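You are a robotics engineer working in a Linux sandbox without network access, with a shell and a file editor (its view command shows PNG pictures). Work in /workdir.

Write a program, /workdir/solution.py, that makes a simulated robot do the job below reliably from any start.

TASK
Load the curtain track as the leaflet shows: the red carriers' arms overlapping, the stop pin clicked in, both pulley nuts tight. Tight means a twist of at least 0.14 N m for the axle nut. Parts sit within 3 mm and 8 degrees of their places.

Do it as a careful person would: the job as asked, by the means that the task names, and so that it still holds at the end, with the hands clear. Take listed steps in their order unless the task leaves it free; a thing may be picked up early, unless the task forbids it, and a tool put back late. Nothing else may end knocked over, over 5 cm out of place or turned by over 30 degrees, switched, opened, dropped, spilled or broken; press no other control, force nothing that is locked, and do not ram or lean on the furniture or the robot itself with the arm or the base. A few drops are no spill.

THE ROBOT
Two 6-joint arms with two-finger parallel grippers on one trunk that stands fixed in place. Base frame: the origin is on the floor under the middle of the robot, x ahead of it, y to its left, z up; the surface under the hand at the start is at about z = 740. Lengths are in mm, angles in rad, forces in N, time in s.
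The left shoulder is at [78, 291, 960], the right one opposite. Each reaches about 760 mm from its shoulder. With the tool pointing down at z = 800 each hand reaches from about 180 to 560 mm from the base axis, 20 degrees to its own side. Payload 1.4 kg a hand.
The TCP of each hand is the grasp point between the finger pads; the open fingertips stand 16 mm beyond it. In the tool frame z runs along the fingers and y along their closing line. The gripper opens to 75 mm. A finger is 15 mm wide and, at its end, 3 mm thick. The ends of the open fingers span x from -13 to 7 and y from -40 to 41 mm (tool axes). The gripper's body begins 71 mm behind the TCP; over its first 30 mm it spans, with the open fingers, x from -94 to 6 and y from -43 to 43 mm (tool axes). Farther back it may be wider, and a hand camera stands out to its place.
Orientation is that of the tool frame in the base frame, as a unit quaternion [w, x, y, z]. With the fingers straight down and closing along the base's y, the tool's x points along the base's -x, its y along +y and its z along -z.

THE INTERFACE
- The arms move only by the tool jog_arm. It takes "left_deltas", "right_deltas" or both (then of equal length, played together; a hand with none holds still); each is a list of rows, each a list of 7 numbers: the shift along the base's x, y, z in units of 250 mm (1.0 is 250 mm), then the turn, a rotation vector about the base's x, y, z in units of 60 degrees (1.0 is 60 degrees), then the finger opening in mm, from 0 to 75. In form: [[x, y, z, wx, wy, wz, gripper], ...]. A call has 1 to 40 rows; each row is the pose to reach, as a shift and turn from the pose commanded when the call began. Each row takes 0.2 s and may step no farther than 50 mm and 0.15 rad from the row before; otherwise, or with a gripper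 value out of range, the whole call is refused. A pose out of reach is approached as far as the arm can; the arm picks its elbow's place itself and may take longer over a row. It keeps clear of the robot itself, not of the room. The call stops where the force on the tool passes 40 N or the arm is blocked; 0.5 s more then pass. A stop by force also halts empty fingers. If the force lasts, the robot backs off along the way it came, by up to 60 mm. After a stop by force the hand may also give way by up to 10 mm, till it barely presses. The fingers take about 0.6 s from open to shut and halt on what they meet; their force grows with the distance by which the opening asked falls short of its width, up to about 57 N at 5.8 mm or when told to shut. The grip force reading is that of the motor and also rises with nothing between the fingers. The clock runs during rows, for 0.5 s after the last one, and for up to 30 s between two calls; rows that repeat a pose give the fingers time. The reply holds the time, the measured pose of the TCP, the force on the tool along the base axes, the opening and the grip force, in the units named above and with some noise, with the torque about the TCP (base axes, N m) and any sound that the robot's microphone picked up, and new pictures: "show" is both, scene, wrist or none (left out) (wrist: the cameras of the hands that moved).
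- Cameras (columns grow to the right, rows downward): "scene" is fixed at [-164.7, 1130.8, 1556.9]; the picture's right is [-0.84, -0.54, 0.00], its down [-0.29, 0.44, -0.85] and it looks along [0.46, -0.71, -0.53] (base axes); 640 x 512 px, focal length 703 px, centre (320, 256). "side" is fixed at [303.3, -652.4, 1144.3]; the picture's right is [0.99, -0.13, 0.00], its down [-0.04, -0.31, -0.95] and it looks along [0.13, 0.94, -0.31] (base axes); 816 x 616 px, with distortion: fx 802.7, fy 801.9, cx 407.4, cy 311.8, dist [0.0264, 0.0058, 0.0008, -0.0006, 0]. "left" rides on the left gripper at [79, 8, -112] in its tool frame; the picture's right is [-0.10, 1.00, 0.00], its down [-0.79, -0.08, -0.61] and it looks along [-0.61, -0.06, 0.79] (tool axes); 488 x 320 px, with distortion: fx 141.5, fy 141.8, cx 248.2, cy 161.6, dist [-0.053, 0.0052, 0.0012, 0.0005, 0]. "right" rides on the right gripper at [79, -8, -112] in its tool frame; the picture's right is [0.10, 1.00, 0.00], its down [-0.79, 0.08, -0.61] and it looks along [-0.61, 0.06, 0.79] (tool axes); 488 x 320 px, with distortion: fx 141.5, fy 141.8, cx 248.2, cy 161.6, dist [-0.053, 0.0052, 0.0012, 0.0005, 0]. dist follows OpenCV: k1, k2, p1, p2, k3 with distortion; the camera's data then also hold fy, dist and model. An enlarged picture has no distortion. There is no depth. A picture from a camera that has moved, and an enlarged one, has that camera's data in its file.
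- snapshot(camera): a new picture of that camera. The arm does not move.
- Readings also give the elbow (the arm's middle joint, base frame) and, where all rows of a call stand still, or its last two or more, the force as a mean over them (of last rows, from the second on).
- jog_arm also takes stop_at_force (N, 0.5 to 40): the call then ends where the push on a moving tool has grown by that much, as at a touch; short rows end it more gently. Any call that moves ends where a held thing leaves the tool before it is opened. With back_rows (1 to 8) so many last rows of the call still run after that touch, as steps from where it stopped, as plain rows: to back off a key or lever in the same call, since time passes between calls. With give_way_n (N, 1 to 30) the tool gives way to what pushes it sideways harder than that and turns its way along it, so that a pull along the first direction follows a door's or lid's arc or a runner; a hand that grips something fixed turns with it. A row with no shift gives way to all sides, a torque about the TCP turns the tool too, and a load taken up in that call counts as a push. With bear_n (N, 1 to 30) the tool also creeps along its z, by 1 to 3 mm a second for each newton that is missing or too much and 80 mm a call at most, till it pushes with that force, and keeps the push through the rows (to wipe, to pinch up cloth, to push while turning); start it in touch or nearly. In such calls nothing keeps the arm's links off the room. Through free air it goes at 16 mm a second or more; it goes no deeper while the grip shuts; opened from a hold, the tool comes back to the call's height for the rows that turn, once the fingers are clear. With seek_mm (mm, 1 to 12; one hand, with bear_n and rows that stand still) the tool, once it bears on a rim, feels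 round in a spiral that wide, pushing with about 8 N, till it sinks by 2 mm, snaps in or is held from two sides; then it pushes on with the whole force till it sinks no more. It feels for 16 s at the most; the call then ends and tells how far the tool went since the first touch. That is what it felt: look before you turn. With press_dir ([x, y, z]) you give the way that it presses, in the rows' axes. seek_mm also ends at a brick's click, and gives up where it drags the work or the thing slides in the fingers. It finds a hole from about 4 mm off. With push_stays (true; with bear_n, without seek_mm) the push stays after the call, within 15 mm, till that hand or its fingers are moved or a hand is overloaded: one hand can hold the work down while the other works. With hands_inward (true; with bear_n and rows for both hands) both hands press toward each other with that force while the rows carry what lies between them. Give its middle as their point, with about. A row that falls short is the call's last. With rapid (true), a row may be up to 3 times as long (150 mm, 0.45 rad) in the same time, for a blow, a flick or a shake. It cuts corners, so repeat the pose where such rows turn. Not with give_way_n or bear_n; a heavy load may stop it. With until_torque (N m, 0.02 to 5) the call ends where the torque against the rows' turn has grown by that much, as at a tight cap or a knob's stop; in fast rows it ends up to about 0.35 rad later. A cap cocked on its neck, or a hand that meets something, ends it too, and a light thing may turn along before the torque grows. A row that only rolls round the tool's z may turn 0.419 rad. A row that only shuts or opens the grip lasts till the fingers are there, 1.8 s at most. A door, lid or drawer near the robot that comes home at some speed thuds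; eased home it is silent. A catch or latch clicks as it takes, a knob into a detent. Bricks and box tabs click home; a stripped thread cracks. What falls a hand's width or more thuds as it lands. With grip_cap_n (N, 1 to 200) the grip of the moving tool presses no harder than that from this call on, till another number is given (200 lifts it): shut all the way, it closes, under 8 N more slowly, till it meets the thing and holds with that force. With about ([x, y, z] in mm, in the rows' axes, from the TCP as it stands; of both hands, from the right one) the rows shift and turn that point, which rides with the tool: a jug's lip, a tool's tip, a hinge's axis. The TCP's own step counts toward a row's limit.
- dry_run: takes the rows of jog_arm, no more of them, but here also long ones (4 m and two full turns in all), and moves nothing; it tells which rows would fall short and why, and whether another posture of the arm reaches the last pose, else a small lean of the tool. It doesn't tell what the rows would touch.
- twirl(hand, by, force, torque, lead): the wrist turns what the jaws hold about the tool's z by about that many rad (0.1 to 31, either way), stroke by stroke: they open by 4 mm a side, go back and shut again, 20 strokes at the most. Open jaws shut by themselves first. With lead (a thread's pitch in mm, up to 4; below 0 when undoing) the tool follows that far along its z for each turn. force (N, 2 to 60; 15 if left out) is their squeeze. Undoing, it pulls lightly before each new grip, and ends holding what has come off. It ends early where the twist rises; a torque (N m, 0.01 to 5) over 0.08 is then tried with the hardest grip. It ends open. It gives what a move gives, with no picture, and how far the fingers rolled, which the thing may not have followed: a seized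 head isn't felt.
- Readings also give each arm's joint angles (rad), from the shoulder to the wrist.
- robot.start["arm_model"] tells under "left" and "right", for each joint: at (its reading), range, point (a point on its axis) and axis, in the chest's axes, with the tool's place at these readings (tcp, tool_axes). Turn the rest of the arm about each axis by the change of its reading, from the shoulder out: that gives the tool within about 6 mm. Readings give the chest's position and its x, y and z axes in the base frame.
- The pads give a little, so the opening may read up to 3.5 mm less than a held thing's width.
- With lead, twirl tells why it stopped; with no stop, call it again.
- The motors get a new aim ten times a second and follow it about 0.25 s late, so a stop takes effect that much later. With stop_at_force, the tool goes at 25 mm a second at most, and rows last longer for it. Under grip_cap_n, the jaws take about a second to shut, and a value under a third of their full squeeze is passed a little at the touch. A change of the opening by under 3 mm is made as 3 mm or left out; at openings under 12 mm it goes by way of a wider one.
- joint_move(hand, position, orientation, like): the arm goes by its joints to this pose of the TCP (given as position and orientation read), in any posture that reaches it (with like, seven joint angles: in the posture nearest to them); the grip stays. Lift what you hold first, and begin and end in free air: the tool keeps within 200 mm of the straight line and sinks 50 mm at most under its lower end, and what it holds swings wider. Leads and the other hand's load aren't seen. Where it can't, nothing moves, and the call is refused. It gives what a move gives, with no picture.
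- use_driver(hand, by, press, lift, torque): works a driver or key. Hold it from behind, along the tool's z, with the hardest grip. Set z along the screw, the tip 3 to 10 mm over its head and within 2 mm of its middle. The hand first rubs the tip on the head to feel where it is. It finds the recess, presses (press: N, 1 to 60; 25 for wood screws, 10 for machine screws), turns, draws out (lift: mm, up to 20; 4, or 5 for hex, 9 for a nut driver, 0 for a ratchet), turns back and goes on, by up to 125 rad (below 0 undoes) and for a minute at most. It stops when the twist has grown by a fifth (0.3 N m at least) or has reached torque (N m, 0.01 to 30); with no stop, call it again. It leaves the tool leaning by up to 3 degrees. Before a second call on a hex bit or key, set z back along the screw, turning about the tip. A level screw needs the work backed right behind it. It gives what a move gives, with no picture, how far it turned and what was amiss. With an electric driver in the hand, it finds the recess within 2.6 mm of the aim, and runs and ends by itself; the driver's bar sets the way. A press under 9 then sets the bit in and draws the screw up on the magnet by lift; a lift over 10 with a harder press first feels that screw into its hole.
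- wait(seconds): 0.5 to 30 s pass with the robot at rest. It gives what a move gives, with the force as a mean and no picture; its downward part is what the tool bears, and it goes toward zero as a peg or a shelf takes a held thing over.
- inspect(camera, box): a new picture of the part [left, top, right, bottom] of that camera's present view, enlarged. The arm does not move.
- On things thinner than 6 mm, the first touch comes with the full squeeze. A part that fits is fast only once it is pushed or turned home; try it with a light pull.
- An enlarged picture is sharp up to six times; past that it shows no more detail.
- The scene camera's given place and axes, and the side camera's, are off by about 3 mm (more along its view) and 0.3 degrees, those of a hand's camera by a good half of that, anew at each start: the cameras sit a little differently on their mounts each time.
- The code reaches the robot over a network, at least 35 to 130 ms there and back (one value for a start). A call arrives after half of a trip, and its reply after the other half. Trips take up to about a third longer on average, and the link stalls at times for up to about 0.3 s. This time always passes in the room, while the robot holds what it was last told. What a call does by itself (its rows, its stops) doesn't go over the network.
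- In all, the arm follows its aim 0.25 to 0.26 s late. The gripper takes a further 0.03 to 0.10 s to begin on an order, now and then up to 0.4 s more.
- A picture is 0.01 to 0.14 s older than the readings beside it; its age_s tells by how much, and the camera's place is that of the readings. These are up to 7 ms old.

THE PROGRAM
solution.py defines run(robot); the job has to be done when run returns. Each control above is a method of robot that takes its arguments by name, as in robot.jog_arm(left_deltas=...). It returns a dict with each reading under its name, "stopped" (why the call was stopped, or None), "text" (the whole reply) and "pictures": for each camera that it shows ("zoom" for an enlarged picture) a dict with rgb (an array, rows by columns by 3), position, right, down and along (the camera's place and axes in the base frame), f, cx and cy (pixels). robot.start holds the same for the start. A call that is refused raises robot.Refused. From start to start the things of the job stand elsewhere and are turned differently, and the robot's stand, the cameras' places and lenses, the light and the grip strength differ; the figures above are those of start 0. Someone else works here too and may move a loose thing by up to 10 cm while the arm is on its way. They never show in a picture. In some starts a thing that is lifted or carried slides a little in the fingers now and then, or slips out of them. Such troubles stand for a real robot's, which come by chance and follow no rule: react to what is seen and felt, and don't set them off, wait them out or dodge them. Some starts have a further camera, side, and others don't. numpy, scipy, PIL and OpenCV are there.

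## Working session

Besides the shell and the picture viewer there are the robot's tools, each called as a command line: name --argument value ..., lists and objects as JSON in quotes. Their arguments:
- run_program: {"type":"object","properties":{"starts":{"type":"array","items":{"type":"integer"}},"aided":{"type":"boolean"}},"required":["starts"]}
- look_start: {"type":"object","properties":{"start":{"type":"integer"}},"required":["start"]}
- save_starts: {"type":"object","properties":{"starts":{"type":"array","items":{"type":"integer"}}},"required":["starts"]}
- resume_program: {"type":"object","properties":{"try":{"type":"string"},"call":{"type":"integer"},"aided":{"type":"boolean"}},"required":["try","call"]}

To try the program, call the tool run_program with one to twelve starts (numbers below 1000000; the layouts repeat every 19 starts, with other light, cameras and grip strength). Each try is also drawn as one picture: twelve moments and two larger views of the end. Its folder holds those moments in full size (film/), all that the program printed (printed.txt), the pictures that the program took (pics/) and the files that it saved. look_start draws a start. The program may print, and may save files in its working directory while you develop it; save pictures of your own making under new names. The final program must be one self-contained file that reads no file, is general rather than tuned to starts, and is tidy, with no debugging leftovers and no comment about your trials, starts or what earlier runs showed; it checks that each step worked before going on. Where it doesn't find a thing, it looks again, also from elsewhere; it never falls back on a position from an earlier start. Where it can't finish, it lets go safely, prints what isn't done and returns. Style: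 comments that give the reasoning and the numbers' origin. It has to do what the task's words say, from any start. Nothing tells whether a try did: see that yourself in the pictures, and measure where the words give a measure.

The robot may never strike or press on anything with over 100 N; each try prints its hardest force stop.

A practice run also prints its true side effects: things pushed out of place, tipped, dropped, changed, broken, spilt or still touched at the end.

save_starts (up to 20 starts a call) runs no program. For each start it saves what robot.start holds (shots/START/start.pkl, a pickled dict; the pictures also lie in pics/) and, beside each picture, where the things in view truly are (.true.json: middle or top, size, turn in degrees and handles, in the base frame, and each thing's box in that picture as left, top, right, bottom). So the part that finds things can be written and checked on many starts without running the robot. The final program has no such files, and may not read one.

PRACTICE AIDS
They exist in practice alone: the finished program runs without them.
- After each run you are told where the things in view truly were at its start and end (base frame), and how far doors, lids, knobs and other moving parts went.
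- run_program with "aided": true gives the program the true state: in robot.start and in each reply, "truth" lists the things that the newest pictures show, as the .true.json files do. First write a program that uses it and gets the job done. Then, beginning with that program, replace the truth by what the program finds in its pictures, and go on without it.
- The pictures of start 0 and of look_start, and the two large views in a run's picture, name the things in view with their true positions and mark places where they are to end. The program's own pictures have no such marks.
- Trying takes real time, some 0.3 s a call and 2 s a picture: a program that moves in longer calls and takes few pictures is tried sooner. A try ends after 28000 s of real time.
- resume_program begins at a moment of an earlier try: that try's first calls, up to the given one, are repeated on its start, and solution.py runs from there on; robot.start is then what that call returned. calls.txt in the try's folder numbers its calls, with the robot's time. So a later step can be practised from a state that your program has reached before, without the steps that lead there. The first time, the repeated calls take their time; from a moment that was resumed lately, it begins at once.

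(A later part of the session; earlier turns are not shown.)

View /workdir/pics/m.png

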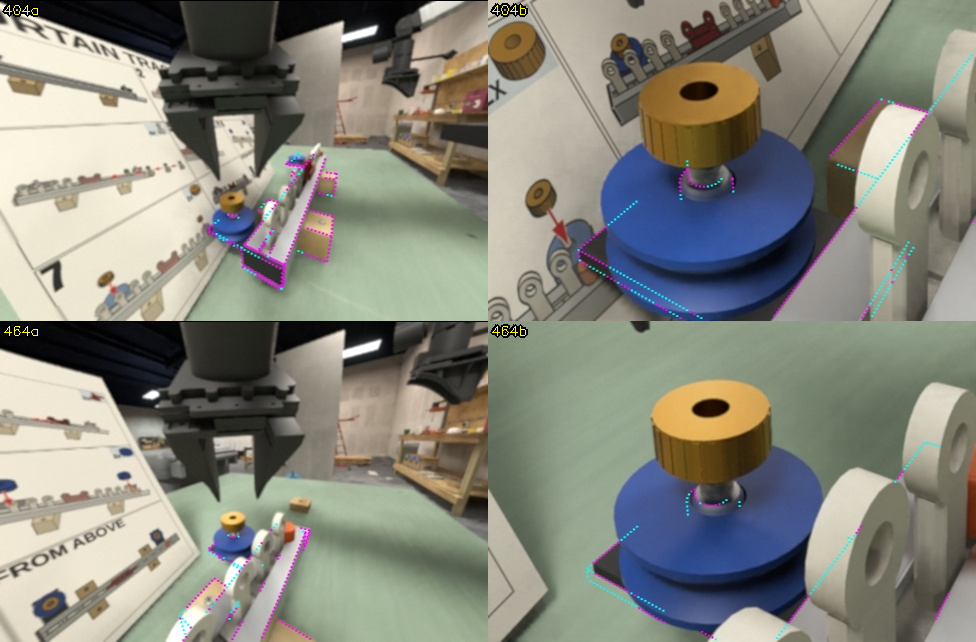

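```bash
cd /workdir && ls && wc -l src/*.py tools/*.py && cat src/10_geom.py src/20_shapes.py
```

```text
build.py
lay.py
pics
runs
shots
solution.py
src
start0
tools
   218 src/10_geom.py
    92 src/20_shapes.py
   193 src/30_vision.py
    85 src/35_detect.py
   305 src/40_arm.py
   162 src/50_bench.py
   272 src/60_handling.py
   317 src/70_job.py
    12 src/90_run.py
    26 tools/base0.py
    19 tools/cases.py
    48 tools/dev.py
     8 tools/ed.py
    63 tools/fake.py
    29 tools/fitfinger.py
     9 tools/fits.py
    70 tools/harness.py
    44 tools/kin.py
    13 tools/mont.py
    26 tools/replay.py
    54 tools/shapes.py
    16 tools/smoke.py
    15 tools/summ.py
    20 tools/tri.py
  2116 total
import copy
from collections import namedtuple
from functools import cached_property, lru_cache

import cv2
import numpy as np
from scipy.spatial.transform import Rotation


# ---------------------------------------------------------------------------------------------
# Poses: 4 x 4 matrices, lengths in mm
# ---------------------------------------------------------------------------------------------

DEG = np.pi / 180


def unit(v):
    return v / np.maximum(np.linalg.norm(v, axis=-1, keepdims=True), 1e-12)


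def pose(shift=(0, 0, 0), turn=(0, 0, 0)):
    T = np.eye(4)
    T[:3, :3] = cv2.Rodrigues(np.array(turn, float))[0]
    T[:3, 3] = shift
    return T


def upright(x, y, z, yaw=0.0):
    return pose((x, y, z), (0, 0, yaw))


def inv(T):
    U = np.eye(4)
    U[:3, :3] = T[:3, :3].T
    U[:3, 3] = -T[:3, :3].T @ T[:3, 3]
    return U


def apply(T, points):
    return np.asarray(points, float) @ T[:3, :3].T + T[:3, 3]


def turn_of(T):
    return Rotation.from_matrix(T[:3, :3]).as_rotvec()


def to_six(T):
    return np.r_[T[:3, 3], turn_of(T)]


def from_six(v):
    return pose(v[:3], v[3:])


def yaw_of(T):
    return np.arctan2(T[1, 0] - T[0, 1], T[0, 0] + T[1, 1])


def tilt_of(T):
    return np.arccos(np.clip(T[2, 2], -1, 1))


def wrap(angle, period=2 * np.pi):
    return (angle + period / 2) % period - period / 2


def shifted(T, by):
    return pose(by) @ T


def grid(*axes):
    return np.stack(np.meshgrid(*axes, indexing="ij"), -1).reshape(-1, len(axes))


def steps(reach, step):
    count = int(np.ceil(reach / step - 1e-9))
    return np.arange(-count, count + 1) * step


def between(A, B, share):
    """The pose that lies this share of the straight way from A to B."""
    T = A @ pose(turn=share * turn_of(inv(A) @ B))
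    T[:3, 3] = A[:3, 3] + share * (B[:3, 3] - A[:3, 3])
    return T


# ---------------------------------------------------------------------------------------------
# Shapes: unions of convex solids. They predict the edges in a picture and measure clearances.
# ---------------------------------------------------------------------------------------------

class Solid:
    """A convex body stretched over a stack of outlines with equally many corners."""

    def __init__(self, outlines, paint, curved=False, crisp=True):
        rings = np.array(outlines, float)
        ahead = np.roll(rings, -1, axis=1)
        count = rings.shape[1]
        self.rings, self.paint, self.crisp = rings, paint, crisp
        self.centre, self.low, self.high = rings.mean((0, 1)), rings.min((0, 1)), rings.max((0, 1))
        self.radius = np.linalg.norm(rings - self.centre, axis=2).max()
        sides = unit(np.cross(ahead[1:] - rings[:-1], rings[1:] - ahead[:-1]))
        sides *= np.sign(((rings[:-1] - self.centre) * sides).sum(2, keepdims=True))
        caps = unit(np.cross(rings[[0, -1]], ahead[[0, -1]]).sum(1))
        caps *= np.sign(((rings[[0, -1], 0] - self.centre) * caps).sum(1, keepdims=True))
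        self.normals = np.r_[sides.reshape(-1, 3), caps]
        self.offsets = (rings.reshape(-1, 3) @ self.normals.T).max(0)
        # An edge is its two ends and the normals of the two faces that meet in it.
        faces = np.r_[np.tile(caps[0], (1, count, 1)), sides, np.tile(caps[1], (1, count, 1))]
        around = np.stack([rings, ahead, faces[:-1], faces[1:]], 2).reshape(-1, 4, 3)
        along = np.stack([rings[:-1], rings[1:], sides, np.roll(sides, 1, axis=1)], 2).reshape(-1, 4, 3)
        self.edges = np.r_[around, along]
        self.smooth = np.r_[np.zeros(len(around), bool), np.full(len(along), curved)]

    def hit(self, eye, rays):
        """Which unit rays from the eye meet the solid, how far away, and the normal there."""
        to_centre = self.centre - eye
        near = np.flatnonzero(to_centre @ to_centre - np.maximum(rays @ to_centre, 0) ** 2 < self.radius ** 2)
        if not len(near):
            return near, np.zeros(0), np.zeros((0, 3))
        slope = rays[near] @ self.normals.T + 1e-12
        reach = (self.offsets - self.normals @ eye) / slope
        entries = np.where(slope < 0, reach, -np.inf)
        enter, leave = entries.max(1), np.where(slope > 0, reach, np.inf).min(1)
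        met = (enter < leave) & (enter > 0)
        return near[met], enter[met], self.normals[entries[met].argmax(1)]


class Shape:
    def __init__(self, solids, holes=()):
        """holes: (outline, normal) of each bore's mouth; it shows as an edge but hides nothing."""
        self.solids = solids
        self.low, self.high = np.min([s.low for s in solids], 0), np.max([s.high for s in solids], 0)
        self.corners = grid(*zip(self.low, self.high))
        edges = [s.edges for s in solids if s.crisp]
        smooth = [s.smooth for s in solids if s.crisp]
        self.first_hole = sum(map(len, edges))
        for rim, normal in holes:
            normals = np.tile(np.array(normal, float), (len(rim), 1))
            edges.append(np.stack([rim, np.roll(rim, -1, axis=0), normals, normals], 1))
            smooth.append(np.zeros(len(rim), bool))
        edges, smooth = np.concatenate(edges), np.concatenate(smooth)
        # Long edges are cut up, so that each piece is nearly straight even in a distorted picture.
        pieces = np.maximum(1, np.ceil(np.linalg.norm(edges[:, 1] - edges[:, 0], axis=1) / 12)).astype(int)
        self.edge_of = np.repeat(np.arange(len(edges)), pieces)
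        self.span = 1.0 / pieces[self.edge_of]
        self.begin = np.concatenate([np.arange(n) / n for n in pieces])
        self.edges, self.smooth = edges, smooth

    def on_edges(self, edge, share):
        ends = self.edges[edge]
        return ends[:, 0] + share[:, None] * (ends[:, 1] - ends[:, 0])

    @cached_property
    def skeleton(self):
        """Points all along the edges. Where two convex solids meet, an edge of one enters the other."""
        points = np.concatenate([np.linspace(a, b, int(np.linalg.norm(b - a) / 3) + 2)
                                 for solid in self.solids for a, b in solid.edges[:, :2]])
        return points[np.unique(np.round(points / 1.5), axis=0, return_index=True)[1]]

    def distance(self, points, enough):
        """How near the points come, at the least (negative inside); `enough` if they stay farther."""
        points = points[((points > self.low - enough) & (points < self.high + enough)).all(1)]
        for solid in self.solids if len(points) else ():
            near = points[((points > solid.low - enough) & (points < solid.high + enough)).all(1)]
            if len(near):
                enough = min(enough, (near @ solid.normals.T - solid.offsets).max(1).min())
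        return enough


def rectangle(x0, x1, y0, y1, z):
    return [(x0, y0, z), (x1, y0, z), (x1, y1, z), (x0, y1, z)]


def box(xs, ys, zs, paint, crisp=True):
    return Solid([rectangle(*xs, *ys, z) for z in zs], paint, crisp=crisp)


def bevelled(half_x, half_y, cut_x, cut_y, z):
    a, b, c, d = half_x, half_y, half_x - cut_x, half_y - cut_y
    return [(x, y, z) for x, y in ((a, d), (c, b), (-c, b), (-a, d), (-a, -d), (-c, -b), (c, -b), (a, -d))]


def circle(radius, z, x=0.0, y=0.0, corners=40):
    angle = np.arange(corners) * 2 * np.pi / corners
    radius *= 1 + (np.pi / corners) ** 2 / 3  # so that the polygon has the circle's mean radius
    return np.c_[x + radius * np.cos(angle), y + radius * np.sin(angle), np.full(corners, float(z))]


def turned(profile, paint, x=0.0, y=0.0, crisp=True):
    """An upright body of revolution; the profile lists (radius, height)."""
    return Solid([circle(r, z, x, y) for r, z in profile], paint, curved=True, crisp=crisp)


def cast(bodies, eye, rays):
    """What each ray meets first among (shape, pose) bodies: distance, normal, paint, body's index."""
    depth, normal = np.full(len(rays), 1e9), np.zeros((len(rays), 3))
    paint, which = np.zeros(len(rays), int), np.full(len(rays), -1)
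    for index, (shape, T) in enumerate(bodies):
        own_eye, own_rays = apply(inv(T), eye), rays @ T[:3, :3]
        for solid in shape.solids:
            met, distance, facing = solid.hit(own_eye, own_rays)
            if len(met):
                first = distance < depth[met]
                met = met[first]
                depth[met], normal[met] = distance[first], facing[first] @ T[:3, :3].T
                paint[met], which[met] = solid.paint, index
    return depth, normal, paint, which


def clearance(shape, T, bodies, enough=12.0):
    """The narrowest gap between a posed shape and some (shape, pose) bodies, up to `enough`."""
    for other, U in bodies:
        relative = inv(T) @ U
        corners = apply(relative, other.corners)
        if (corners.min(0) < shape.high + enough).all() and (corners.max(0) > shape.low - enough).all():
            enough = shape.distance(apply(relative, other.skeleton), enough)
            enough = other.distance(apply(inv(relative), shape.skeleton), enough)
    return enough


# ---------------------------------------------------------------------------------------------
# The kit and the hand. Sizes are measured from enlarged pictures. Each thing's origin is under its
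# middle; the track's is on the table under its mouth, with y running to the closed end and x
# towards the pulley axles.
# ---------------------------------------------------------------------------------------------

TABLE_Z = 740.0
METAL, BLACK, WOOD, WHITE, RED, BLUE, BRASS, ORANGE, HAND = range(1, 10)

FLOOR_Z, LIP_Z = 40.0, 58.0     # the channel's floor and the top of its lips
CHANNEL_LENGTH, LEDGE_LENGTH = 360.0, 34.4
PIN_HOLE_Y = 20.8
AXLE_X, AXLE_YS = 52.0, (330.0, 40.0)
SHOULDER_Z, STUD_TOP_Z = 55.5, 67.1
EYE_Z, EYE_RADIUS = 44.0, 10.0  # the eye of a glider or carrier, by whose rim it is held
PULLEY_RADIUS, NUT_RADIUS, DISC_HEIGHT = 24.0, 13.0, 14.0
PIN_SHANK, PIN_LENGTH, PIN_HEAD_RADIUS = 25.0, 38.0, 10.0
PIN_IN_BLOCK_Z = 4.0            # height of the pin's tip while it stands in its wooden block
PIN_HOME_Z = LIP_Z - PIN_SHANK  # and when it is clicked in, its head on the lips


def track_shape():
    half, end = 16.8, CHANNEL_LENGTH
    solids = [box((-half, half), (-LEDGE_LENGTH, end + 4), (37, FLOOR_Z), METAL),
              box((-half, half), (end, end + 4), (FLOOR_Z, LIP_Z), BLACK)]
    for side in (-1, 1):
        solids += [box((side * 14, side * half), (0, end), (FLOOR_Z, 55), METAL),
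                   box((side * 4.2, side * half), (0, end), (55, LIP_Z), METAL)]
    for y in AXLE_YS:
        solids += [box((half, 74.8), (y - 19.9, y + 19.9), (37, FLOOR_Z), BLACK),
                   turned([(6, FLOOR_Z), (6, SHOULDER_Z - 1), (5, SHOULDER_Z)], METAL, AXLE_X, y),
                   turned([(3.9, SHOULDER_Z), (3.9, STUD_TOP_Z - 0.8), (3.1, STUD_TOP_Z)], METAL, AXLE_X, y)]
    for y in (99.6, 269.7):
        solids.append(box((-44.1, 44.1), (y - 18.4, y + 18.4), (0, 37), WOOD))
    return Shape(solids, [(circle(4, FLOOR_Z, 0, PIN_HOLE_Y), (0, 0, 1))])


def runner_shape(length, paint, with_arm):
    """A glider or a carrier: a foot with tapered ends, a stem and an eye. The arm points to -y."""
    def section(half, height, y):
        return [(-half, y, 0), (half, y, 0), (half, y, height), (-half, y, height)]

    def eye(radius, x):
        return circle(radius, x, 0, EYE_Z, corners=28)[:, [2, 0, 1]]

    end = length / 2
    solids = [Solid([section(11, 12, -end), section(13, 13.5, 3 - end),
                     section(13, 13.5, end - 3), section(11, 12, end)], paint),
              Solid([bevelled(3, 7, 1.5, 2, z) for z in (13.5, 38)], paint),
              Solid([eye(EYE_RADIUS, x) for x in (-3, 3)], paint, curved=True)]
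    if with_arm:
        solids += [box((7.1, 9.4), (-45.9, 5.9), (23.6, 35.4), paint),
                   box((2, 7.1), (-5, 5), (23.6, 35.4), paint, crisp=False)]
    return Shape(solids, [(eye(4.45, 3 * side), (side, 0, 0)) for side in (-1, 1)])


@lru_cache(maxsize=None)
def hand_shape(opening, bulky=False):
    """The gripper in tool axes as it looks, or, if bulky, with all of it that may bump into things."""
    # Sections of a finger: z, x from and to, and its two faces counted outward from the opening.
    sections = [(13.0, -4, 3.9, -0.3, 2.3), (11.8, -6.5, 6.4, -0.3, 2.5), (-12.3, -28, 6.3, 0.5, 6.8),
                (-28.1, -42.1, 6.3, 1.6, 13.1), (-56, -72, 6.3, 2, 25)]
    if bulky:  # the pads reach some 2 mm farther than the fingers seem to
        sections[:2] = [(15.0, -6, 6, 0, 3), (14.0, -7.5, 7, 0, 3.1)]
    solids = [box((-94, 6), (-50, 50), (-101, -56), HAND, crisp=False),
              Solid([circle(34, z, x=-44, corners=10) for z in (-190, -101)], HAND, crisp=False)]
    for side in (-1, 1):
        rings = [rectangle(x0, x1, side * (opening / 2 + inner), side * (opening / 2 + outer), z)
                 for z, x0, x1, inner, outer in sections]
        solids += [Solid(rings[:3], HAND), Solid(rings[2:4], HAND), Solid(rings[3:], HAND, crisp=False)]
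    if bulky:  # the camera, a cube behind its lens, and its stalk
        square = ((68, -120), (90, -104), (106, -125), (84, -141))
        solids += [Solid([[(x, y, z) for x, z in square] for y in (-22, 22)], HAND),
                   box((-12, 80), (-20, 20), (-145, -120), HAND)]
    return Shape(solids)


TRACK = track_shape()
GLIDER_LENGTH, CARRIER_LENGTH = 30.0, 44.0
GLIDER = runner_shape(GLIDER_LENGTH, WHITE, with_arm=False)
CARRIER = runner_shape(CARRIER_LENGTH, RED, with_arm=True)
PULLEY = Shape([turned([(PULLEY_RADIUS, 0), (PULLEY_RADIUS, 2), (15, 7)], BLUE),
                turned([(15, 7), (PULLEY_RADIUS, 12), (PULLEY_RADIUS, DISC_HEIGHT)], BLUE),
                turned([(18.5, 2), (18.5, 12)], BLUE, crisp=False)], [(circle(6.5, DISC_HEIGHT), (0, 0, 1))])
NUT = Shape([turned([(8, 0), (8, 4)], BRASS, crisp=False),
             turned([(NUT_RADIUS, 4), (NUT_RADIUS, DISC_HEIGHT)], BRASS)], [(circle(4.3, DISC_HEIGHT), (0, 0, 1))])
PIN = Shape([turned([(2, 0), (3.1, 2), (3.1, PIN_SHANK)], METAL),
             turned([(PIN_HEAD_RADIUS, PIN_SHANK), (PIN_HEAD_RADIUS, PIN_LENGTH - 0.8),
                     (PIN_HEAD_RADIUS - 0.8, PIN_LENGTH)], ORANGE)])
PIN_BLOCK = Shape([box((-20, 20), (-20, 20), (0, 18.5), WOOD)])
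```

```bash
cd /workdir && cat src/30_vision.py src/35_detect.py
```

```text
# ---------------------------------------------------------------------------------------------
# Pictures, and fitting shapes to their edges
# ---------------------------------------------------------------------------------------------

class View:
    """A picture with its lens data and the pose T that the camera is believed to have had."""

    def __init__(self, picture):
        self.rgb = np.asarray(picture["rgb"], np.float32)
        self.size = np.array(self.rgb.shape[1::-1])
        self.focal = np.array([picture["f"], picture.get("fy", picture["f"])], float)
        # The camera's data count from the picture's corner, arrays from the first pixel's middle.
        self.centre = np.array([picture["cx"], picture["cy"]], float) - 0.5
        self.dist = picture.get("dist")
        self.T = pose(picture["position"])
        axes = np.array([picture["right"], picture["down"], picture["along"]], float).T
        self.T[:3, :3] = Rotation.from_matrix(axes).as_matrix()

    @property
    def eye(self):
        return self.T[:3, 3]

    def project(self, points):
        local = (np.asarray(points, float) - self.eye) @ self.T[:3, :3]
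        flat = np.clip(local[..., :2] / np.maximum(local[..., 2:], 1e-3), -4, 4)
        if self.dist is not None:
            k1, k2, p1, p2, k3 = self.dist
            x, y = flat[..., 0], flat[..., 1]
            r2 = x * x + y * y
            gain = 1 + r2 * (k1 + r2 * (k2 + r2 * k3))
            flat = np.stack([x * gain + 2 * p1 * x * y + p2 * (r2 + 2 * x * x),
                             y * gain + p1 * (r2 + 2 * y * y) + 2 * p2 * x * y], -1)
        return flat * self.focal + self.centre

    def holds(self, pixels, margin=2):
        return ((pixels >= margin) & (pixels <= self.size - 1 - margin)).all(-1)


def sample(image, pixels):
    """The image's values at a two-dimensional array of pixel places."""
    return cv2.remap(image, pixels.astype(np.float32), None, cv2.INTER_LINEAR, borderMode=cv2.BORDER_REPLICATE)


class Outline:
    """Points on those edges of a posed shape that must show in a view, `spacing` pixels apart."""

    def __init__(self, view, shape, T, others=(), spacing=4.0):
        self.view = view
        ends = shape.edges
        to_eye = apply(inv(T), view.eye) - ends[:, 0]
        front = (ends[:, 2:] * to_eye[:, None]).sum(2) > 0
        shows = np.where(shape.smooth, front[:, 0] ^ front[:, 1], front.any(1))[shape.edge_of]
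        edge, begin, span = shape.edge_of[shows], shape.begin[shows], shape.span[shows]
        a = view.project(apply(T, shape.on_edges(edge, begin)))
        b = view.project(apply(T, shape.on_edges(edge, begin + span)))
        length = np.linalg.norm(b - a, axis=1) * (view.holds(a) | view.holds(b))
        total = np.r_[0, np.cumsum(length)]
        marks = np.arange(spacing / 2, total[-1], spacing)
        piece = np.searchsorted(total, marks) - 1
        edge, share = edge[piece], begin[piece] + span[piece] * (marks - total[piece]) / length[piece]
        points, tangents = shape.on_edges(edge, share), unit(ends[edge, 1] - ends[edge, 0])

        # A ray is cast just to either side: an edge shows if nothing hides it and its sides differ.
        to_point = apply(T, points) - view.eye
        distance = np.linalg.norm(to_point, axis=1)
        aside = 0.06 * unit(np.cross(to_point, tangents @ T[:3, :3].T))
        hits = cast([(shape, T), *others], view.eye, unit(np.r_[to_point - aside, to_point + aside]))
        depth, normal, paint, _ = (np.stack(np.split(h, 2)) for h in hits)
        step = abs(depth[0] - depth[1]) > 3
        differ = step | (paint[0] != paint[1]) | ((normal[0] * normal[1]).sum(1) < 0.6) | (edge >= shape.first_hole)
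        keep = differ & (depth.min(0) > distance - 1.2) & view.holds(view.project(to_point + view.eye))
        self.edge, self.share = edge[keep], share[keep]
        self.points, self.tangents, self.paints = points[keep], tangents[keep], paint[:, keep]
        self.place(T)

    def __len__(self):
        return len(self.points)

    def place(self, T):
        self.pixels = self.view.project(apply(T, self.points))
        self.along = unit(self.view.project(apply(T, self.points + 0.05 * self.tangents)) - self.pixels)
        self.across = np.c_[-self.along[:, 1], self.along[:, 0]]

    def find_edges(self, reach):
        """Notes the strongest changes of colour within `reach` pixels across each point."""
        offsets = np.arange(-np.ceil(reach) - 1.5, np.ceil(reach) + 1.6, 0.5)
        line = self.pixels[:, None] + offsets[:, None] * self.across[:, None]
        profile = np.mean([sample(self.view.rgb, line + s * self.along[:, None]) for s in (-1.5, -0.5, 0.5, 1.5)], 0)
        change = np.linalg.norm(profile[:, 3:] - profile[:, :-3], axis=2) / 1.5
        before, here, after = change[:, :-2], change[:, 1:-1], change[:, 2:]
        strength = np.where((here > before) & (here >= after), here, 0)
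        place = offsets[1:-4] + 0.75 + 0.25 * (after - before) / np.maximum(2 * here - before - after, 1e-6)
        best = np.argsort(-strength, axis=1)[:, :4]
        strength = np.take_along_axis(strength, best, 1)
        self.found = np.where(strength > 0, np.take_along_axis(place, best, 1), 0)
        # Grain makes up to about 4 grey levels a pixel; a faint edge beside a strong one is its halo.
        self.trust = np.clip((strength - 4) / 10, 0, 1) * np.sqrt(strength / (strength[:, :1] + 1e-6))

    def misses(self, T, scale):
        """For a pose: how far each point is from its likeliest edge, and that match's weight."""
        moved = ((self.view.project(apply(T, self.points)) - self.pixels) * self.across).sum(1)
        miss = self.found - moved[:, None]
        weight = self.trust * np.exp(-0.5 * (miss / scale) ** 2)
        rows, best = np.arange(len(miss)), weight.argmax(1)
        return miss[rows, best], weight[rows, best]

    def slopes(self, T):
        """Pixels across the edge for each small shift and turn of the shape in its own axes."""
        by_shift = np.stack([((self.view.project(apply(T, self.points + d)) - self.pixels) * self.across).sum(1)
                             for d in 0.01 * np.eye(3)], 1) / 0.01
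        return np.c_[by_shift, np.cross(self.points, by_shift)]


class Fit:
    """The pose near a guess at which a shape's edges lie on the edges of the pictures.

    `doubt` is the guess's standard deviation (three shifts, three turns, in the shape's axes) or
    its covariance; `scales` are the tolerances of the rounds in pixels, from coarse to fine.
    """

    def __init__(self, views, shape, guess, doubt, others=(), scales=(4, 2, 1, 0.7), start=None, spacing=4.0):
        doubt = np.asarray(doubt, float)
        prior = np.linalg.inv(doubt) if doubt.ndim == 2 else np.diag(doubt ** -2.0)
        self.T = guess if start is None else start
        self.information, self.support, self.count = np.zeros((6, 6)), 0.0, 0
        for round_, scale in enumerate(scales):
            if round_ in (0, len(scales) - 2):
                self.outlines = [o for o in (Outline(v, shape, self.T, others, spacing) for v in views) if len(o)]
            if not self.outlines:
                return
            for outline in self.outlines:
                outline.place(self.T)
                outline.find_edges(2.5 * scale + 1)
            slopes = np.concatenate([o.slopes(self.T) for o in self.outlines])
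            for _ in range(6):
                miss, weight = np.concatenate([o.misses(self.T, scale) for o in self.outlines], 1)
                # Neighbouring points share their errors, so each counts for a fraction only.
                weighted = slopes.T * weight / (2 * scale) ** 2
                self.information = weighted @ slopes
                pull = weighted @ miss - prior @ to_six(inv(guess) @ self.T)
                self.T = self.T @ from_six(np.linalg.solve(self.information + prior, pull))
            self.support, self.count = weight.mean(), len(weight)


def search(view, shape, poses, reach, blur, others=(), keep=3):
    """Slides each pose's outline across the picture by up to `reach` pixels; gives the best poses."""
    soft = cv2.GaussianBlur(view.rgb, (0, 0), blur)
    gain = np.hypot(blur, 0.8) / 8
    by_x, by_y = cv2.Sobel(soft, -1, 1, 0) * gain, cv2.Sobel(soft, -1, 0, 1) * gain
    # One map of edge strength for each of 12 directions; capped, so that faint edges count too.
    whole = np.sqrt((by_x ** 2 + by_y ** 2).sum(2))
    maps = []
    for angle in np.arange(12) * np.pi / 12:
        across = np.linalg.norm(by_x * np.cos(angle) + by_y * np.sin(angle), axis=2)
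        maps.append((across / (whole + 1e-3)) ** 4 * whole / (whole + 8))
    maps = np.pad(np.array(maps, np.float32), ((0, 0), (1, 1), (1, 1)), constant_values=0.2)
    slides = grid(steps(reach, blur), steps(reach, blur))
    results = []
    for T in poses:
        outline = Outline(view, shape, T, others, spacing=3 * blur)
        if len(outline) < 8:
            continue
        which = np.round(np.arctan2(outline.across[:, 1], outline.across[:, 0]) * 12 / np.pi).astype(int) % 12
        at = np.clip(np.round(outline.pixels + slides[:, None]).astype(int) + 1, 0, view.size + 1)
        score = maps[which, at[..., 1], at[..., 0]].mean(1)
        depth = np.median(apply(inv(view.T) @ T, outline.points)[:, 2])
        for _ in range(2):
            best = score.argmax()
            results.append((score[best], shifted(T, view.T[:3, :2] @ (slides[best] / view.focal) * depth)))
            score[np.linalg.norm(slides - slides[best], axis=1) < 4 * blur] = 0
    return [T for _, T in sorted(results, key=lambda r: -r[0])[:keep]]


def enlarged(robot, camera, view, points, margin):
    """A new picture of the part of a camera's view that holds the points, at most six times enlarged."""
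    pixels = np.clip(view.project(points), 0, view.size)
    low, high = pixels.min(0) - margin, pixels.max(0) + margin
    half = np.clip(((high - low) / view.size).max(), 1 / 6, 0.9) * view.size / 2
    middle = np.clip((low + high) / 2, half, view.size - half)
    return View(robot.inspect(camera=camera, box=np.r_[middle - half, middle + half].tolist())["pictures"]["zoom"])


def locate(views, shape, guesses, doubt, reach, others=(), tries=2):
    """Searches the first view within `reach` mm of the guesses and fits the best finds to all views."""
    view = views[0]
    distance = np.linalg.norm(apply(guesses[0], shape.skeleton) - view.eye, axis=1).min()
    reach *= view.focal[0] / distance
    blur = np.clip(reach / 25, 1.5, 4)
    starts = search(view, shape, guesses, reach, blur, others, keep=tries) or guesses[:1]
    fits = [Fit(views, shape, guesses[0], doubt, others, (1.6 * blur, 2, 1.3, 0.9), start) for start in starts]
    return max(fits, key=lambda fit: fit.support)


# ---------------------------------------------------------------------------------------------
# Spotting the loose parts by their colour
# ---------------------------------------------------------------------------------------------

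# Ranges of log(red / green) and log(blue / green), counted from the table's own, which takes out the
# camera's colour cast. Brass glares, so its range runs up to white.
BARE = 0
COLOURS = {BARE: ((-0.04, 0.035), (-0.07, 0.045)), WHITE: ((0.06, 0.18), (-0.04, 0.13)),
           RED: ((0.45, 2), (-0.2, 0.3)), BLUE: ((-1, 0), (0.3, 2)),
           BRASS: ((0.06, 0.55), (-2, 0.14)), ORANGE: ((0.4, 1.3), (-1.5, -0.12))}


class Chart:
    """A view of the table, sorted by colour, in which things that are known already are blanked out."""

    def __init__(self, view, spots, known, hands):
        self.view, self.known = view, list(known)
        self.free = np.ones(view.rgb.shape[:2], np.uint8)
        for body in known + hands:
            self.blank(body)
        levels = np.log(cv2.GaussianBlur(view.rgb, (0, 0), 0.7) + 6)
        self.chroma = levels[..., [0, 2]] - levels[..., 1:2]
        self.chroma -= np.median(self.at(self.chroma, spots)[self.at(self.free, spots) > 0], axis=0)

    def blank(self, body):
        shape, T = body
        for solid in shape.solids:
            corners = apply(T, solid.rings.reshape(-1, 3))
            if apply(inv(self.view.T), corners)[:, 2].min() > 0:
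                hull = cv2.convexHull(np.round(self.view.project(corners)).astype(np.int32))
                cv2.fillConvexPoly(self.free, hull, 0)
                cv2.polylines(self.free, [hull], True, 0, 2)

    def at(self, image, points):
        """The image's values where the points show; zero outside it."""
        pixels = np.clip(np.round(self.view.project(points)).astype(int), -1, self.view.size)
        return np.pad(image, [(0, 1), (0, 1)] + [(0, 0)] * (image.ndim - 2))[pixels[..., 1], pixels[..., 0]]

    def shows(self, paint):
        low, high = np.array(COLOURS[paint]).T
        return ((self.chroma > low) & (self.chroma < high)).all(2).astype(np.float32)

    def evidence(self, paint, points):
        """Its own colour speaks for a thing, bare table against it; anything else may be hiding it."""
        return self.at(self.shows(paint) * self.free - 2 * self.shows(BARE), points)


def spot(shape, count, charts, spots, yaws):
    """The poses of up to `count` things of this shape that stand on the given spots of the table."""
    paint = shape.solids[-1].paint
    probes = np.concatenate([s.centre + 0.7 * (s.rings[:, ::s.rings.shape[1] // 4].reshape(-1, 3) - s.centre)
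                             for s in shape.solids if s.paint == paint and s.crisp])
    turns = [upright(0, 0, 0, yaw) for yaw in yaws]
    crown = spots + (0, 0, shape.high[2] - 4)
    spots = spots[sum(c.evidence(paint, crown[:, None] + circle(7, 0, corners=8)).max(1) for c in charts) > 0]
    # The leaflet and the floor may be as pale as a glider, but they have no bare table round them.
    ring = spots[:, None] + circle(30, 0, corners=12)
    foreign = (sum(c.at(c.free, ring) for c in charts) > 0) & (sum(c.at(c.shows(BARE), ring) for c in charts) == 0)
    spots = spots[foreign.mean(1) < 0.45]
    found = []
    for _ in range(count + 20):
        if len(found) == count or not len(spots):
            break
        points = spots[:, None, None] + np.array([apply(turn, probes) for turn in turns])
        votes = np.array([chart.evidence(paint, points).mean(2) for chart in charts])
        where, turn = np.unravel_index(votes.sum(0).argmax(), votes.shape[1:])
        if votes[:, where, turn].sum() < 0.5:
            break
        guess = shifted(turns[turn], spots[where])
        witnesses = [charts[i] for i in np.argsort(-votes[:, where, turn])[:3] if votes[i, where, turn] > 0]
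        nudges = np.array([0, 30, -30, 60, -60, 90]) * DEG if len(yaws) > 1 else [0]
        fit = max((Fit([chart.view for chart in witnesses], shape, guess @ upright(0, 0, 0, nudge),
                       [5, 5, 1, 0.004, 0.004, 0.3], witnesses[0].known, (4, 2.5, 1.6, 1.2, 0.9), spacing=3)
                   for nudge in nudges), key=lambda f: f.support)
        note("spot", paint, fit.T[:3, 3], yaw_of(fit.T) / DEG, votes[:, where, turn].sum(), fit.support)  # DEV
        near_miss = 0.3 < fit.support <= 0.5
        spots = spots[np.linalg.norm(spots - spots[where], axis=1) > (8 if near_miss else 20)]
        if fit.support > 0.5:
            found.append(upright(*fit.T[:2, 3], guess[2, 3], yaw_of(fit.T)))
            for chart in charts:
                chart.blank((shape, fit.T))
                chart.known.append((shape, fit.T))
    return found
```

```bash
cd /workdir && cat src/40_arm.py
```

```text
# ---------------------------------------------------------------------------------------------
# An arm: its kinematics, where its hand truly is, and how to move it in spite of friction
# ---------------------------------------------------------------------------------------------

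class Failure(Exception):
    """A step did not work."""


def tool(heading, lean):
    """The hand with its fingers closing level and their tips leaning out towards the heading."""
    return pose(turn=(0, 0, heading)) @ pose(turn=(0, np.pi - lean, 0))


class Chain:
    """The six joints as the arm's model tells them."""

    def __init__(self, model, chest):
        limits = np.array(model["range"], float)
        self.real = limits[:, 1] > limits[:, 0]  # one of the seven readings belongs to no joint
        self.low, self.high = limits[self.real].T
        self.low[2] = 0.24  # here the elbow is straight
        self.rest = np.array(model["at"], float)[self.real]
        self.points = np.array(model["point"], float)[self.real] + chest
        self.axes = unit(np.array(model["axis"], float)[self.real])
        self.tool = pose(np.add(model["tcp"], chest), turn_of(np.array(model["tool_axes"], float).T))

    def frames(self, q):
        """The tool's pose, and a point and the direction of each joint's axis."""
        T, points, axes = np.eye(4), [], []
        for point, axis, angle in zip(self.points, self.axes, q - self.rest):
            points.append(apply(T, point))
            axes.append(T[:3, :3] @ axis)
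            step = pose(turn=axis * angle)
            step[:3, 3] = point - step[:3, :3] @ point
            T = T @ step
        return T @ self.tool, np.array(points), np.array(axes)

    def pose(self, q):
        return self.frames(q)[0]

    def jacobian(self, q, point=(0, 0, 0)):
        T, points, axes = self.frames(q)
        return np.r_[np.cross(axes, apply(T, point) - points).T, axes.T]

    def solve(self, target, q, bias=lambda elbow: np.zeros(3)):
        """The joint angles near q for the target, and by how far they miss it; bias shifts the tool."""
        lever = np.array([1, 1, 1, 200, 200, 200])  # mm that a radian counts for
        for _ in range(40):
            T, J = self.pose(q), self.jacobian(q)
            miss = lever * np.r_[target[:3, 3] - T[:3, 3] - bias(q[2]), turn_of(target @ inv(T))]
            if np.linalg.norm(miss) < 0.01:
                break
            J[:3, 2] += (bias(q[2] + 0.01) - bias(q[2])) / 0.01
            J *= lever[:, None]
            step = np.linalg.solve(J.T @ J + 20 * np.eye(6), J.T @ miss)
            ahead = np.clip(q + step * min(1, 0.4 / abs(step).max()), self.low, self.high)
            if abs(ahead - q).max() < 1e-6:
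                break
            q = ahead
        return q, np.linalg.norm(miss)

    def weight_torques(self, q):
        """Roughly what each joint bears (N m): 1 kg at the elbow, 1.3 at the wrist, 0.8 in the hand."""
        T, points, axes = self.frames(q)
        masses = ((2, 1.0, points[2]), (4, 1.3, points[4]), (5, 0.8, points[5] + 55 * T[:3, 2]))
        return sum(kg * 9.81e-3 * (np.cross(at - points, (0, 0, -1)) * axes).sum(1) * (np.arange(6) <= last)
                   for last, kg, at in masses)


class Calibration:
    """A Kalman filter for what parts the true hand from the readings; the hand camera feeds it."""

    # Six numbers a row, with their spread (mm, rad) before anything has been seen.
    SPREAD = np.array([[8, 8, 3, 0.004, 0.004, 0.02],              # the arm's base against the table
                       [0.03, 0.03, 0.03, 0.04, 0.04, 0.06],       # each joint's zero
                       [1e-4, 0.002, 0.003, 0.008, 0.008, 0.008],  # its sag for a N m
                       [0.003, 1e-4, 1e-4, 0.002, 0.002, 0.002],   # its play
                       [1, 1, 1, 0.003, 0.003, 0.003],             # the hand on the wrist
                       *np.full((3, 6), 3),                        # shifts in x, y, z at six bends of the elbow
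                       [2.5, 2.5, 2.5, 0.006, 0.006, 0.006]])      # the rest, which any move may change
    BENDS = np.linspace(0.3, 2.3, 6)
    PIVOT = pose((550, 200, TABLE_Z))

    def __init__(self, chain):
        self.chain = chain
        self.state = np.zeros(self.SPREAD.shape)
        self.covariance = np.diag(self.SPREAD.ravel() ** 2)

    @property
    def first_play(self):
        return max(-self.state[3, 0], 0)

    def joint_errors(self, q, drag, state):
        zero, sag, play = state[1:4]
        torques = self.chain.weight_torques(q)
        # Weight presses a link to one end of its play; the first link bears none and trails its motor.
        return zero + sag * torques + play * np.r_[drag, np.tanh(20 * torques[1:])]

    def ends(self, state):
        return self.PIVOT @ from_six(state[0]) @ inv(self.PIVOT), from_six(state[4] + state[8])

    def bias(self, state):
        return lambda elbow: state[5:8] @ np.exp(-4 * (elbow - self.BENDS) ** 2)

    def hand(self, q, drag, state=None):
        state = self.state if state is None else state
        base, wrist = self.ends(state)
        true = q + self.joint_errors(q, drag, state)
        return base @ shifted(self.chain.pose(true), self.bias(state)(true[2])) @ wrist

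    def joints(self, hand, seed):
        base, wrist = self.ends(self.state)
        true, miss = self.chain.solve(inv(base) @ hand @ inv(wrist), seed, self.bias(self.state))
        q = true
        for _ in range(2):
            q = true - self.joint_errors(q, 0, self.state)
        return q, miss

    def slopes(self, q, drag, T):
        """How a thing at T seems shifted and turned, in its own axes, for an error in each number."""
        seen_from = inv(T) @ self.hand(q, drag)
        nudges = 0.01 * self.SPREAD.ravel()
        return np.array([to_six(seen_from @ inv(self.hand(q, drag, self.state + nudge.reshape(-1, 6))) @ T)
                         for nudge in np.diag(nudges)]).T / nudges

    def learn(self, q, drag, T, doubt, fit):
        """Takes in that a thing believed at T (with this covariance) was seen as in the fit."""
        in_hand = inv(self.hand(q, drag)) @ fit.T
        before, change = self.state, np.zeros(self.state.size)
        for _ in range(3):  # the first errors are too large for one linear step
            G = self.slopes(q, drag, T)
            miss = to_six(inv(T) @ self.hand(q, drag) @ in_hand) + G @ change
            change = self.covariance @ G.T @ np.linalg.solve(G @ self.covariance @ G.T + doubt, miss)
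            self.state = before + change.reshape(-1, 6)
        information = np.linalg.solve(np.eye(6) + fit.information @ doubt, fit.information)
        self.covariance = np.linalg.inv(np.linalg.inv(self.covariance) + G.T @ information @ G)
        return self.hand(q, drag) @ in_hand

    def distrust(self):
        """What was learned may be off by a centimetre, as after the links have bent under a load."""
        self.covariance[6:12, 6:12] += np.diag(0.2 * self.SPREAD[1]) ** 2

    def forget(self, share):
        """After a move, the part of the error that no model tells is that much less known."""
        keep = np.ones(self.state.shape)
        keep[-1] = np.sqrt(1 - share)
        self.state = self.state * keep
        self.covariance = self.covariance * np.outer(keep, keep)
        self.covariance[-6:, -6:] += max(share, 0.3) * np.diag(self.SPREAD[-1] ** 2)


class Arm:
    # Measured by small moves and by pressing on the table: how far friction leaves each joint behind
    # its command (rad; turning backward, then forward), the scatter of that, and its stiffness (N m / rad).
    FRICTION = np.array([[3.6, 18, 11, 8, 6, 8.5], [3.6, 14, 9, 6.5, 6.5, 7.5]]) * 1e-3
    SCATTER = np.array([2.5, 2, 5, 5, 2.3, 2.3]) * 1e-3
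    STIFFNESS = np.array([80, 80, 80, 13, 13, 13])
    SPARE = np.array([0.1, 0.1, 0.25, 0.1, 0.1, 0.1])  # kept from the joints' ends, for corrections and pushes
    PLAY = 0.003

    def __init__(self, robot, side):
        self.robot, self.side = robot, side
        self.chain = Chain(robot.start["arm_model"][side], np.array(robot.start["chest position"], float))
        self.calibration = Calibration(self.chain)
        self.q = np.array(robot.start[side + "_joint angles"], float)[self.chain.real]
        self.drag, self.calibrated = 0.0, False
        self.read(robot.start)
        self.lens = View(robot.start["pictures"][side])
        self.mount = inv(self.reading) @ self.lens.T
        self.command, self.asked_opening = self.reading, 75.0

    def read(self, reply):
        w, *xyz = reply[self.side + "_orientation"]
        self.reading = pose(reply[self.side + "_position"], Rotation.from_quat([*xyz, w]).as_rotvec())
        self.force = np.array(reply[self.side + "_contact_force"], float)
        self.torque = np.array(reply[self.side + "_wrist_torque"], float)
        self.opening, self.heard = reply[self.side + "_opening"], reply.get("heard") or ""
        # The pose is read far more finely than the joint angles, so they are worked out from it.
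        q = self.chain.solve(self.reading, np.array(reply[self.side + "_joint angles"], float)[self.chain.real])[0]
        self.drag = np.clip(self.drag + (q[0] - self.q[0]) / self.PLAY, -1, 1)
        self.calibration.forget(min(1, 2 * abs(q - self.q).max()))
        self.q = q

    @property
    def hand(self):
        return self.calibration.hand(self.q, self.drag)

    def joints_for(self, hand, spare=1.0):
        """The joint angles for a pose of the true hand; None if it is out of easy reach."""
        q, miss = self.calibration.joints(hand, self.q)
        room = np.minimum(q - self.chain.low, self.chain.high - q)
        return q if miss < 0.1 and (room > spare * self.SPARE).all() else None

    def nearest(self, hand):
        """A pose in free air, if need be turned about the fingertips till the arm reaches it."""
        outward = hand[:2, 3] - self.chain.points[0, :2]
        easy = pose(hand[:3, 3]) @ tool(np.arctan2(outward[1], outward[0]), 45 * DEG)
        choices = (between(hand, easy, share) for share in np.linspace(0, 1, 11))
        return next((T for T in choices if self.joints_for(T, spare=0.3) is not None), hand)

    def way(self, A, B):
        """Waypoints from A to B: straight, or as the joints go where a straight way leaves the reach."""
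        if all(self.joints_for(between(A, B, share), spare=0.1) is not None for share in np.linspace(0.1, 0.9, 9)):
            return [B]
        ends = [self.calibration.joints(T, self.q)[0] for T in (A, B)]
        return [self.calibration.hand(q, 0) for q in np.linspace(*ends, 7)[1:]]

    def synchronise(self):
        """Rows count from the commanded pose, which no reading tells; a joint move sets it outright."""
        x, y, z, w = Rotation.from_matrix(self.reading[:3, :3]).as_quat().tolist()
        self.command = self.reading
        self.read(self.robot.joint_move(hand=self.side, position=self.reading[:3, 3].tolist(),
                                        orientation=[w, x, y, z], like=np.insert(self.q, 2, 0).tolist()))

    def send(self, rows, openings=None, **options):
        """Commands these joint angles and openings, one row every 0.2 s."""
        plan = [(self.command, self.asked_opening)]
        for q, opening in zip(rows, np.broadcast_to(self.asked_opening if openings is None else openings, len(rows))):
            A, B = plan[-1][0], self.chain.pose(q)
            step = to_six(inv(A) @ B)
            pieces = 1 + int(max(np.linalg.norm(step[:3]) / 49, np.linalg.norm(step[3:]) / 0.145))
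            plan += [(between(A, B, (i + 1) / pieces), opening) for i in range(pieces)]
        for first in range(1, len(plan), 40):
            batch = plan[first:first + 40]
            deltas = [np.r_[(T[:3, 3] - self.command[:3, 3]) / 250, turn_of(T @ inv(self.command)) / (60 * DEG),
                            opening].tolist() for T, opening in batch]
            reply = self.robot.jog_arm(**{self.side + "_deltas": deltas}, **options)
            self.read(reply)
            self.command, self.asked_opening = batch[-1]
            if reply["stopped"]:
                self.synchronise()
                raise Failure(f"the {self.side} arm was stopped: {reply['stopped']}")

    def rows_for(self, hands):
        """Joint angles for these poses in turn; the first motor has to run ahead by its play."""
        rows, q, drag, play = [], self.q, self.drag, self.calibration.first_play
        link = q[0] - play * drag
        for hand in hands:
            q, miss = self.calibration.joints(hand, q)
            if miss > 8:
                raise Failure(f"the {self.side} arm cannot follow its path")
            if abs(q[0] - link) > 6e-4:
                drag, link = np.sign(q[0] - link), q[0]
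            rows.append(np.r_[link + play * drag, q[1:]])
        return np.array(rows)

    def lead(self, way):
        """How far the commands have to run ahead of joints that turn these ways (-1 to 1)."""
        return way * np.where(way < 0, *self.FRICTION)

    def bearing(self, q, down):
        """What has to be added to the commands for the hand to bear down with this force (N)."""
        return -down * 1e-3 * self.chain.jacobian(q)[2] / self.STIFFNESS

    def move(self, *waypoints, speed=170.0, opening=None, down=0.0):
        """Goes straight from pose to pose, slowing at each, and ends about 2 mm from the last."""
        hands = []
        for A, B in zip([self.hand, *waypoints], waypoints):
            # A turn counts with a lever of 260 mm, which keeps a row at full speed under its 0.15 rad.
            length = max(np.linalg.norm(B[:3, 3] - A[:3, 3]), 260 * np.linalg.norm(turn_of(inv(A) @ B)))
            strides = np.r_[0.4, np.ones(int(length / (0.2 * speed) + 0.2)), 0.4]
            hands += [between(A, B, share) for share in np.cumsum(strides) / strides.sum() if length > 0.01]
        rows = self.rows_for(hands or waypoints)
        leads = self.lead(np.tanh(np.diff(rows, axis=0, prepend=[self.q]) / 0.002))
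        self.send([q + lead + self.bearing(q, down) for q, lead in zip(rows, leads)], opening)
        note("  move", len(rows), self.hand[:3, 3] - waypoints[-1][:3, 3], self.force)  # DEV

    def aim(self, hand, tolerance, point=(0, 0, 9), tries=8):
        """Nudges the hand towards a pose close by, until a point of it is within tolerance (x, y, z).

        A joint that is started sticks again at a chance place, so only those few are started whose
        help is worth their scatter.
        """
        scale = 1 / np.r_[tolerance, np.full(3, 2 * DEG)]
        boost = np.zeros(6)
        for _ in range(tries):
            miss = scale * np.r_[apply(hand, point) - apply(self.hand, point), turn_of(hand @ inv(self.hand))]
            if abs(miss[:3]).max() < 1:
                break
            J = scale[:, None] * self.chain.jacobian(self.q, point)
            choices = [used * np.linalg.lstsq(J * used, miss, rcond=1e-6)[0] for used in grid(*[(0, 1)] * 6)[1:]]
            step = min(choices, key=lambda s: ((J @ s - miss) ** 2).sum() + ((J * self.SCATTER * (s != 0)) ** 2).sum())
            before, way = self.q, np.sign(step)
            self.send([before + step + self.lead(way) + way * boost])
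            boost = np.where((self.q - before) * way < 0.4 * abs(step), boost + 0.002, 0)
        note("  aim", _, apply(self.hand, point) - apply(hand, point), self.force)  # DEV

    def fingers(self, opening, force=None):
        """Opens or shuts the fingers while the arm stays where it is, pushing on nothing."""
        cap = {"grip_cap_n": force} if force else {}
        # A row that moves only the fingers lasts till they are there; a grip gets time to build up.
        self.send([self.q] * (4 if force else 2), [self.asked_opening] + [opening] * (3 if force else 1), **cap)
        note("  fingers", opening, self.opening)  # DEV

    def picture(self, points=None, margin=8.0):
        """A view from the hand camera: the whole, or enlarged to show the points with a margin (px)."""
        self.lens.T = self.hand @ self.mount
        if points is None:
            view = View(self.robot.snapshot(camera=self.side)["pictures"][self.side])
        else:
            view = enlarged(self.robot, self.side, self.lens, points, margin)
        view.T = self.lens.T
        return view
```

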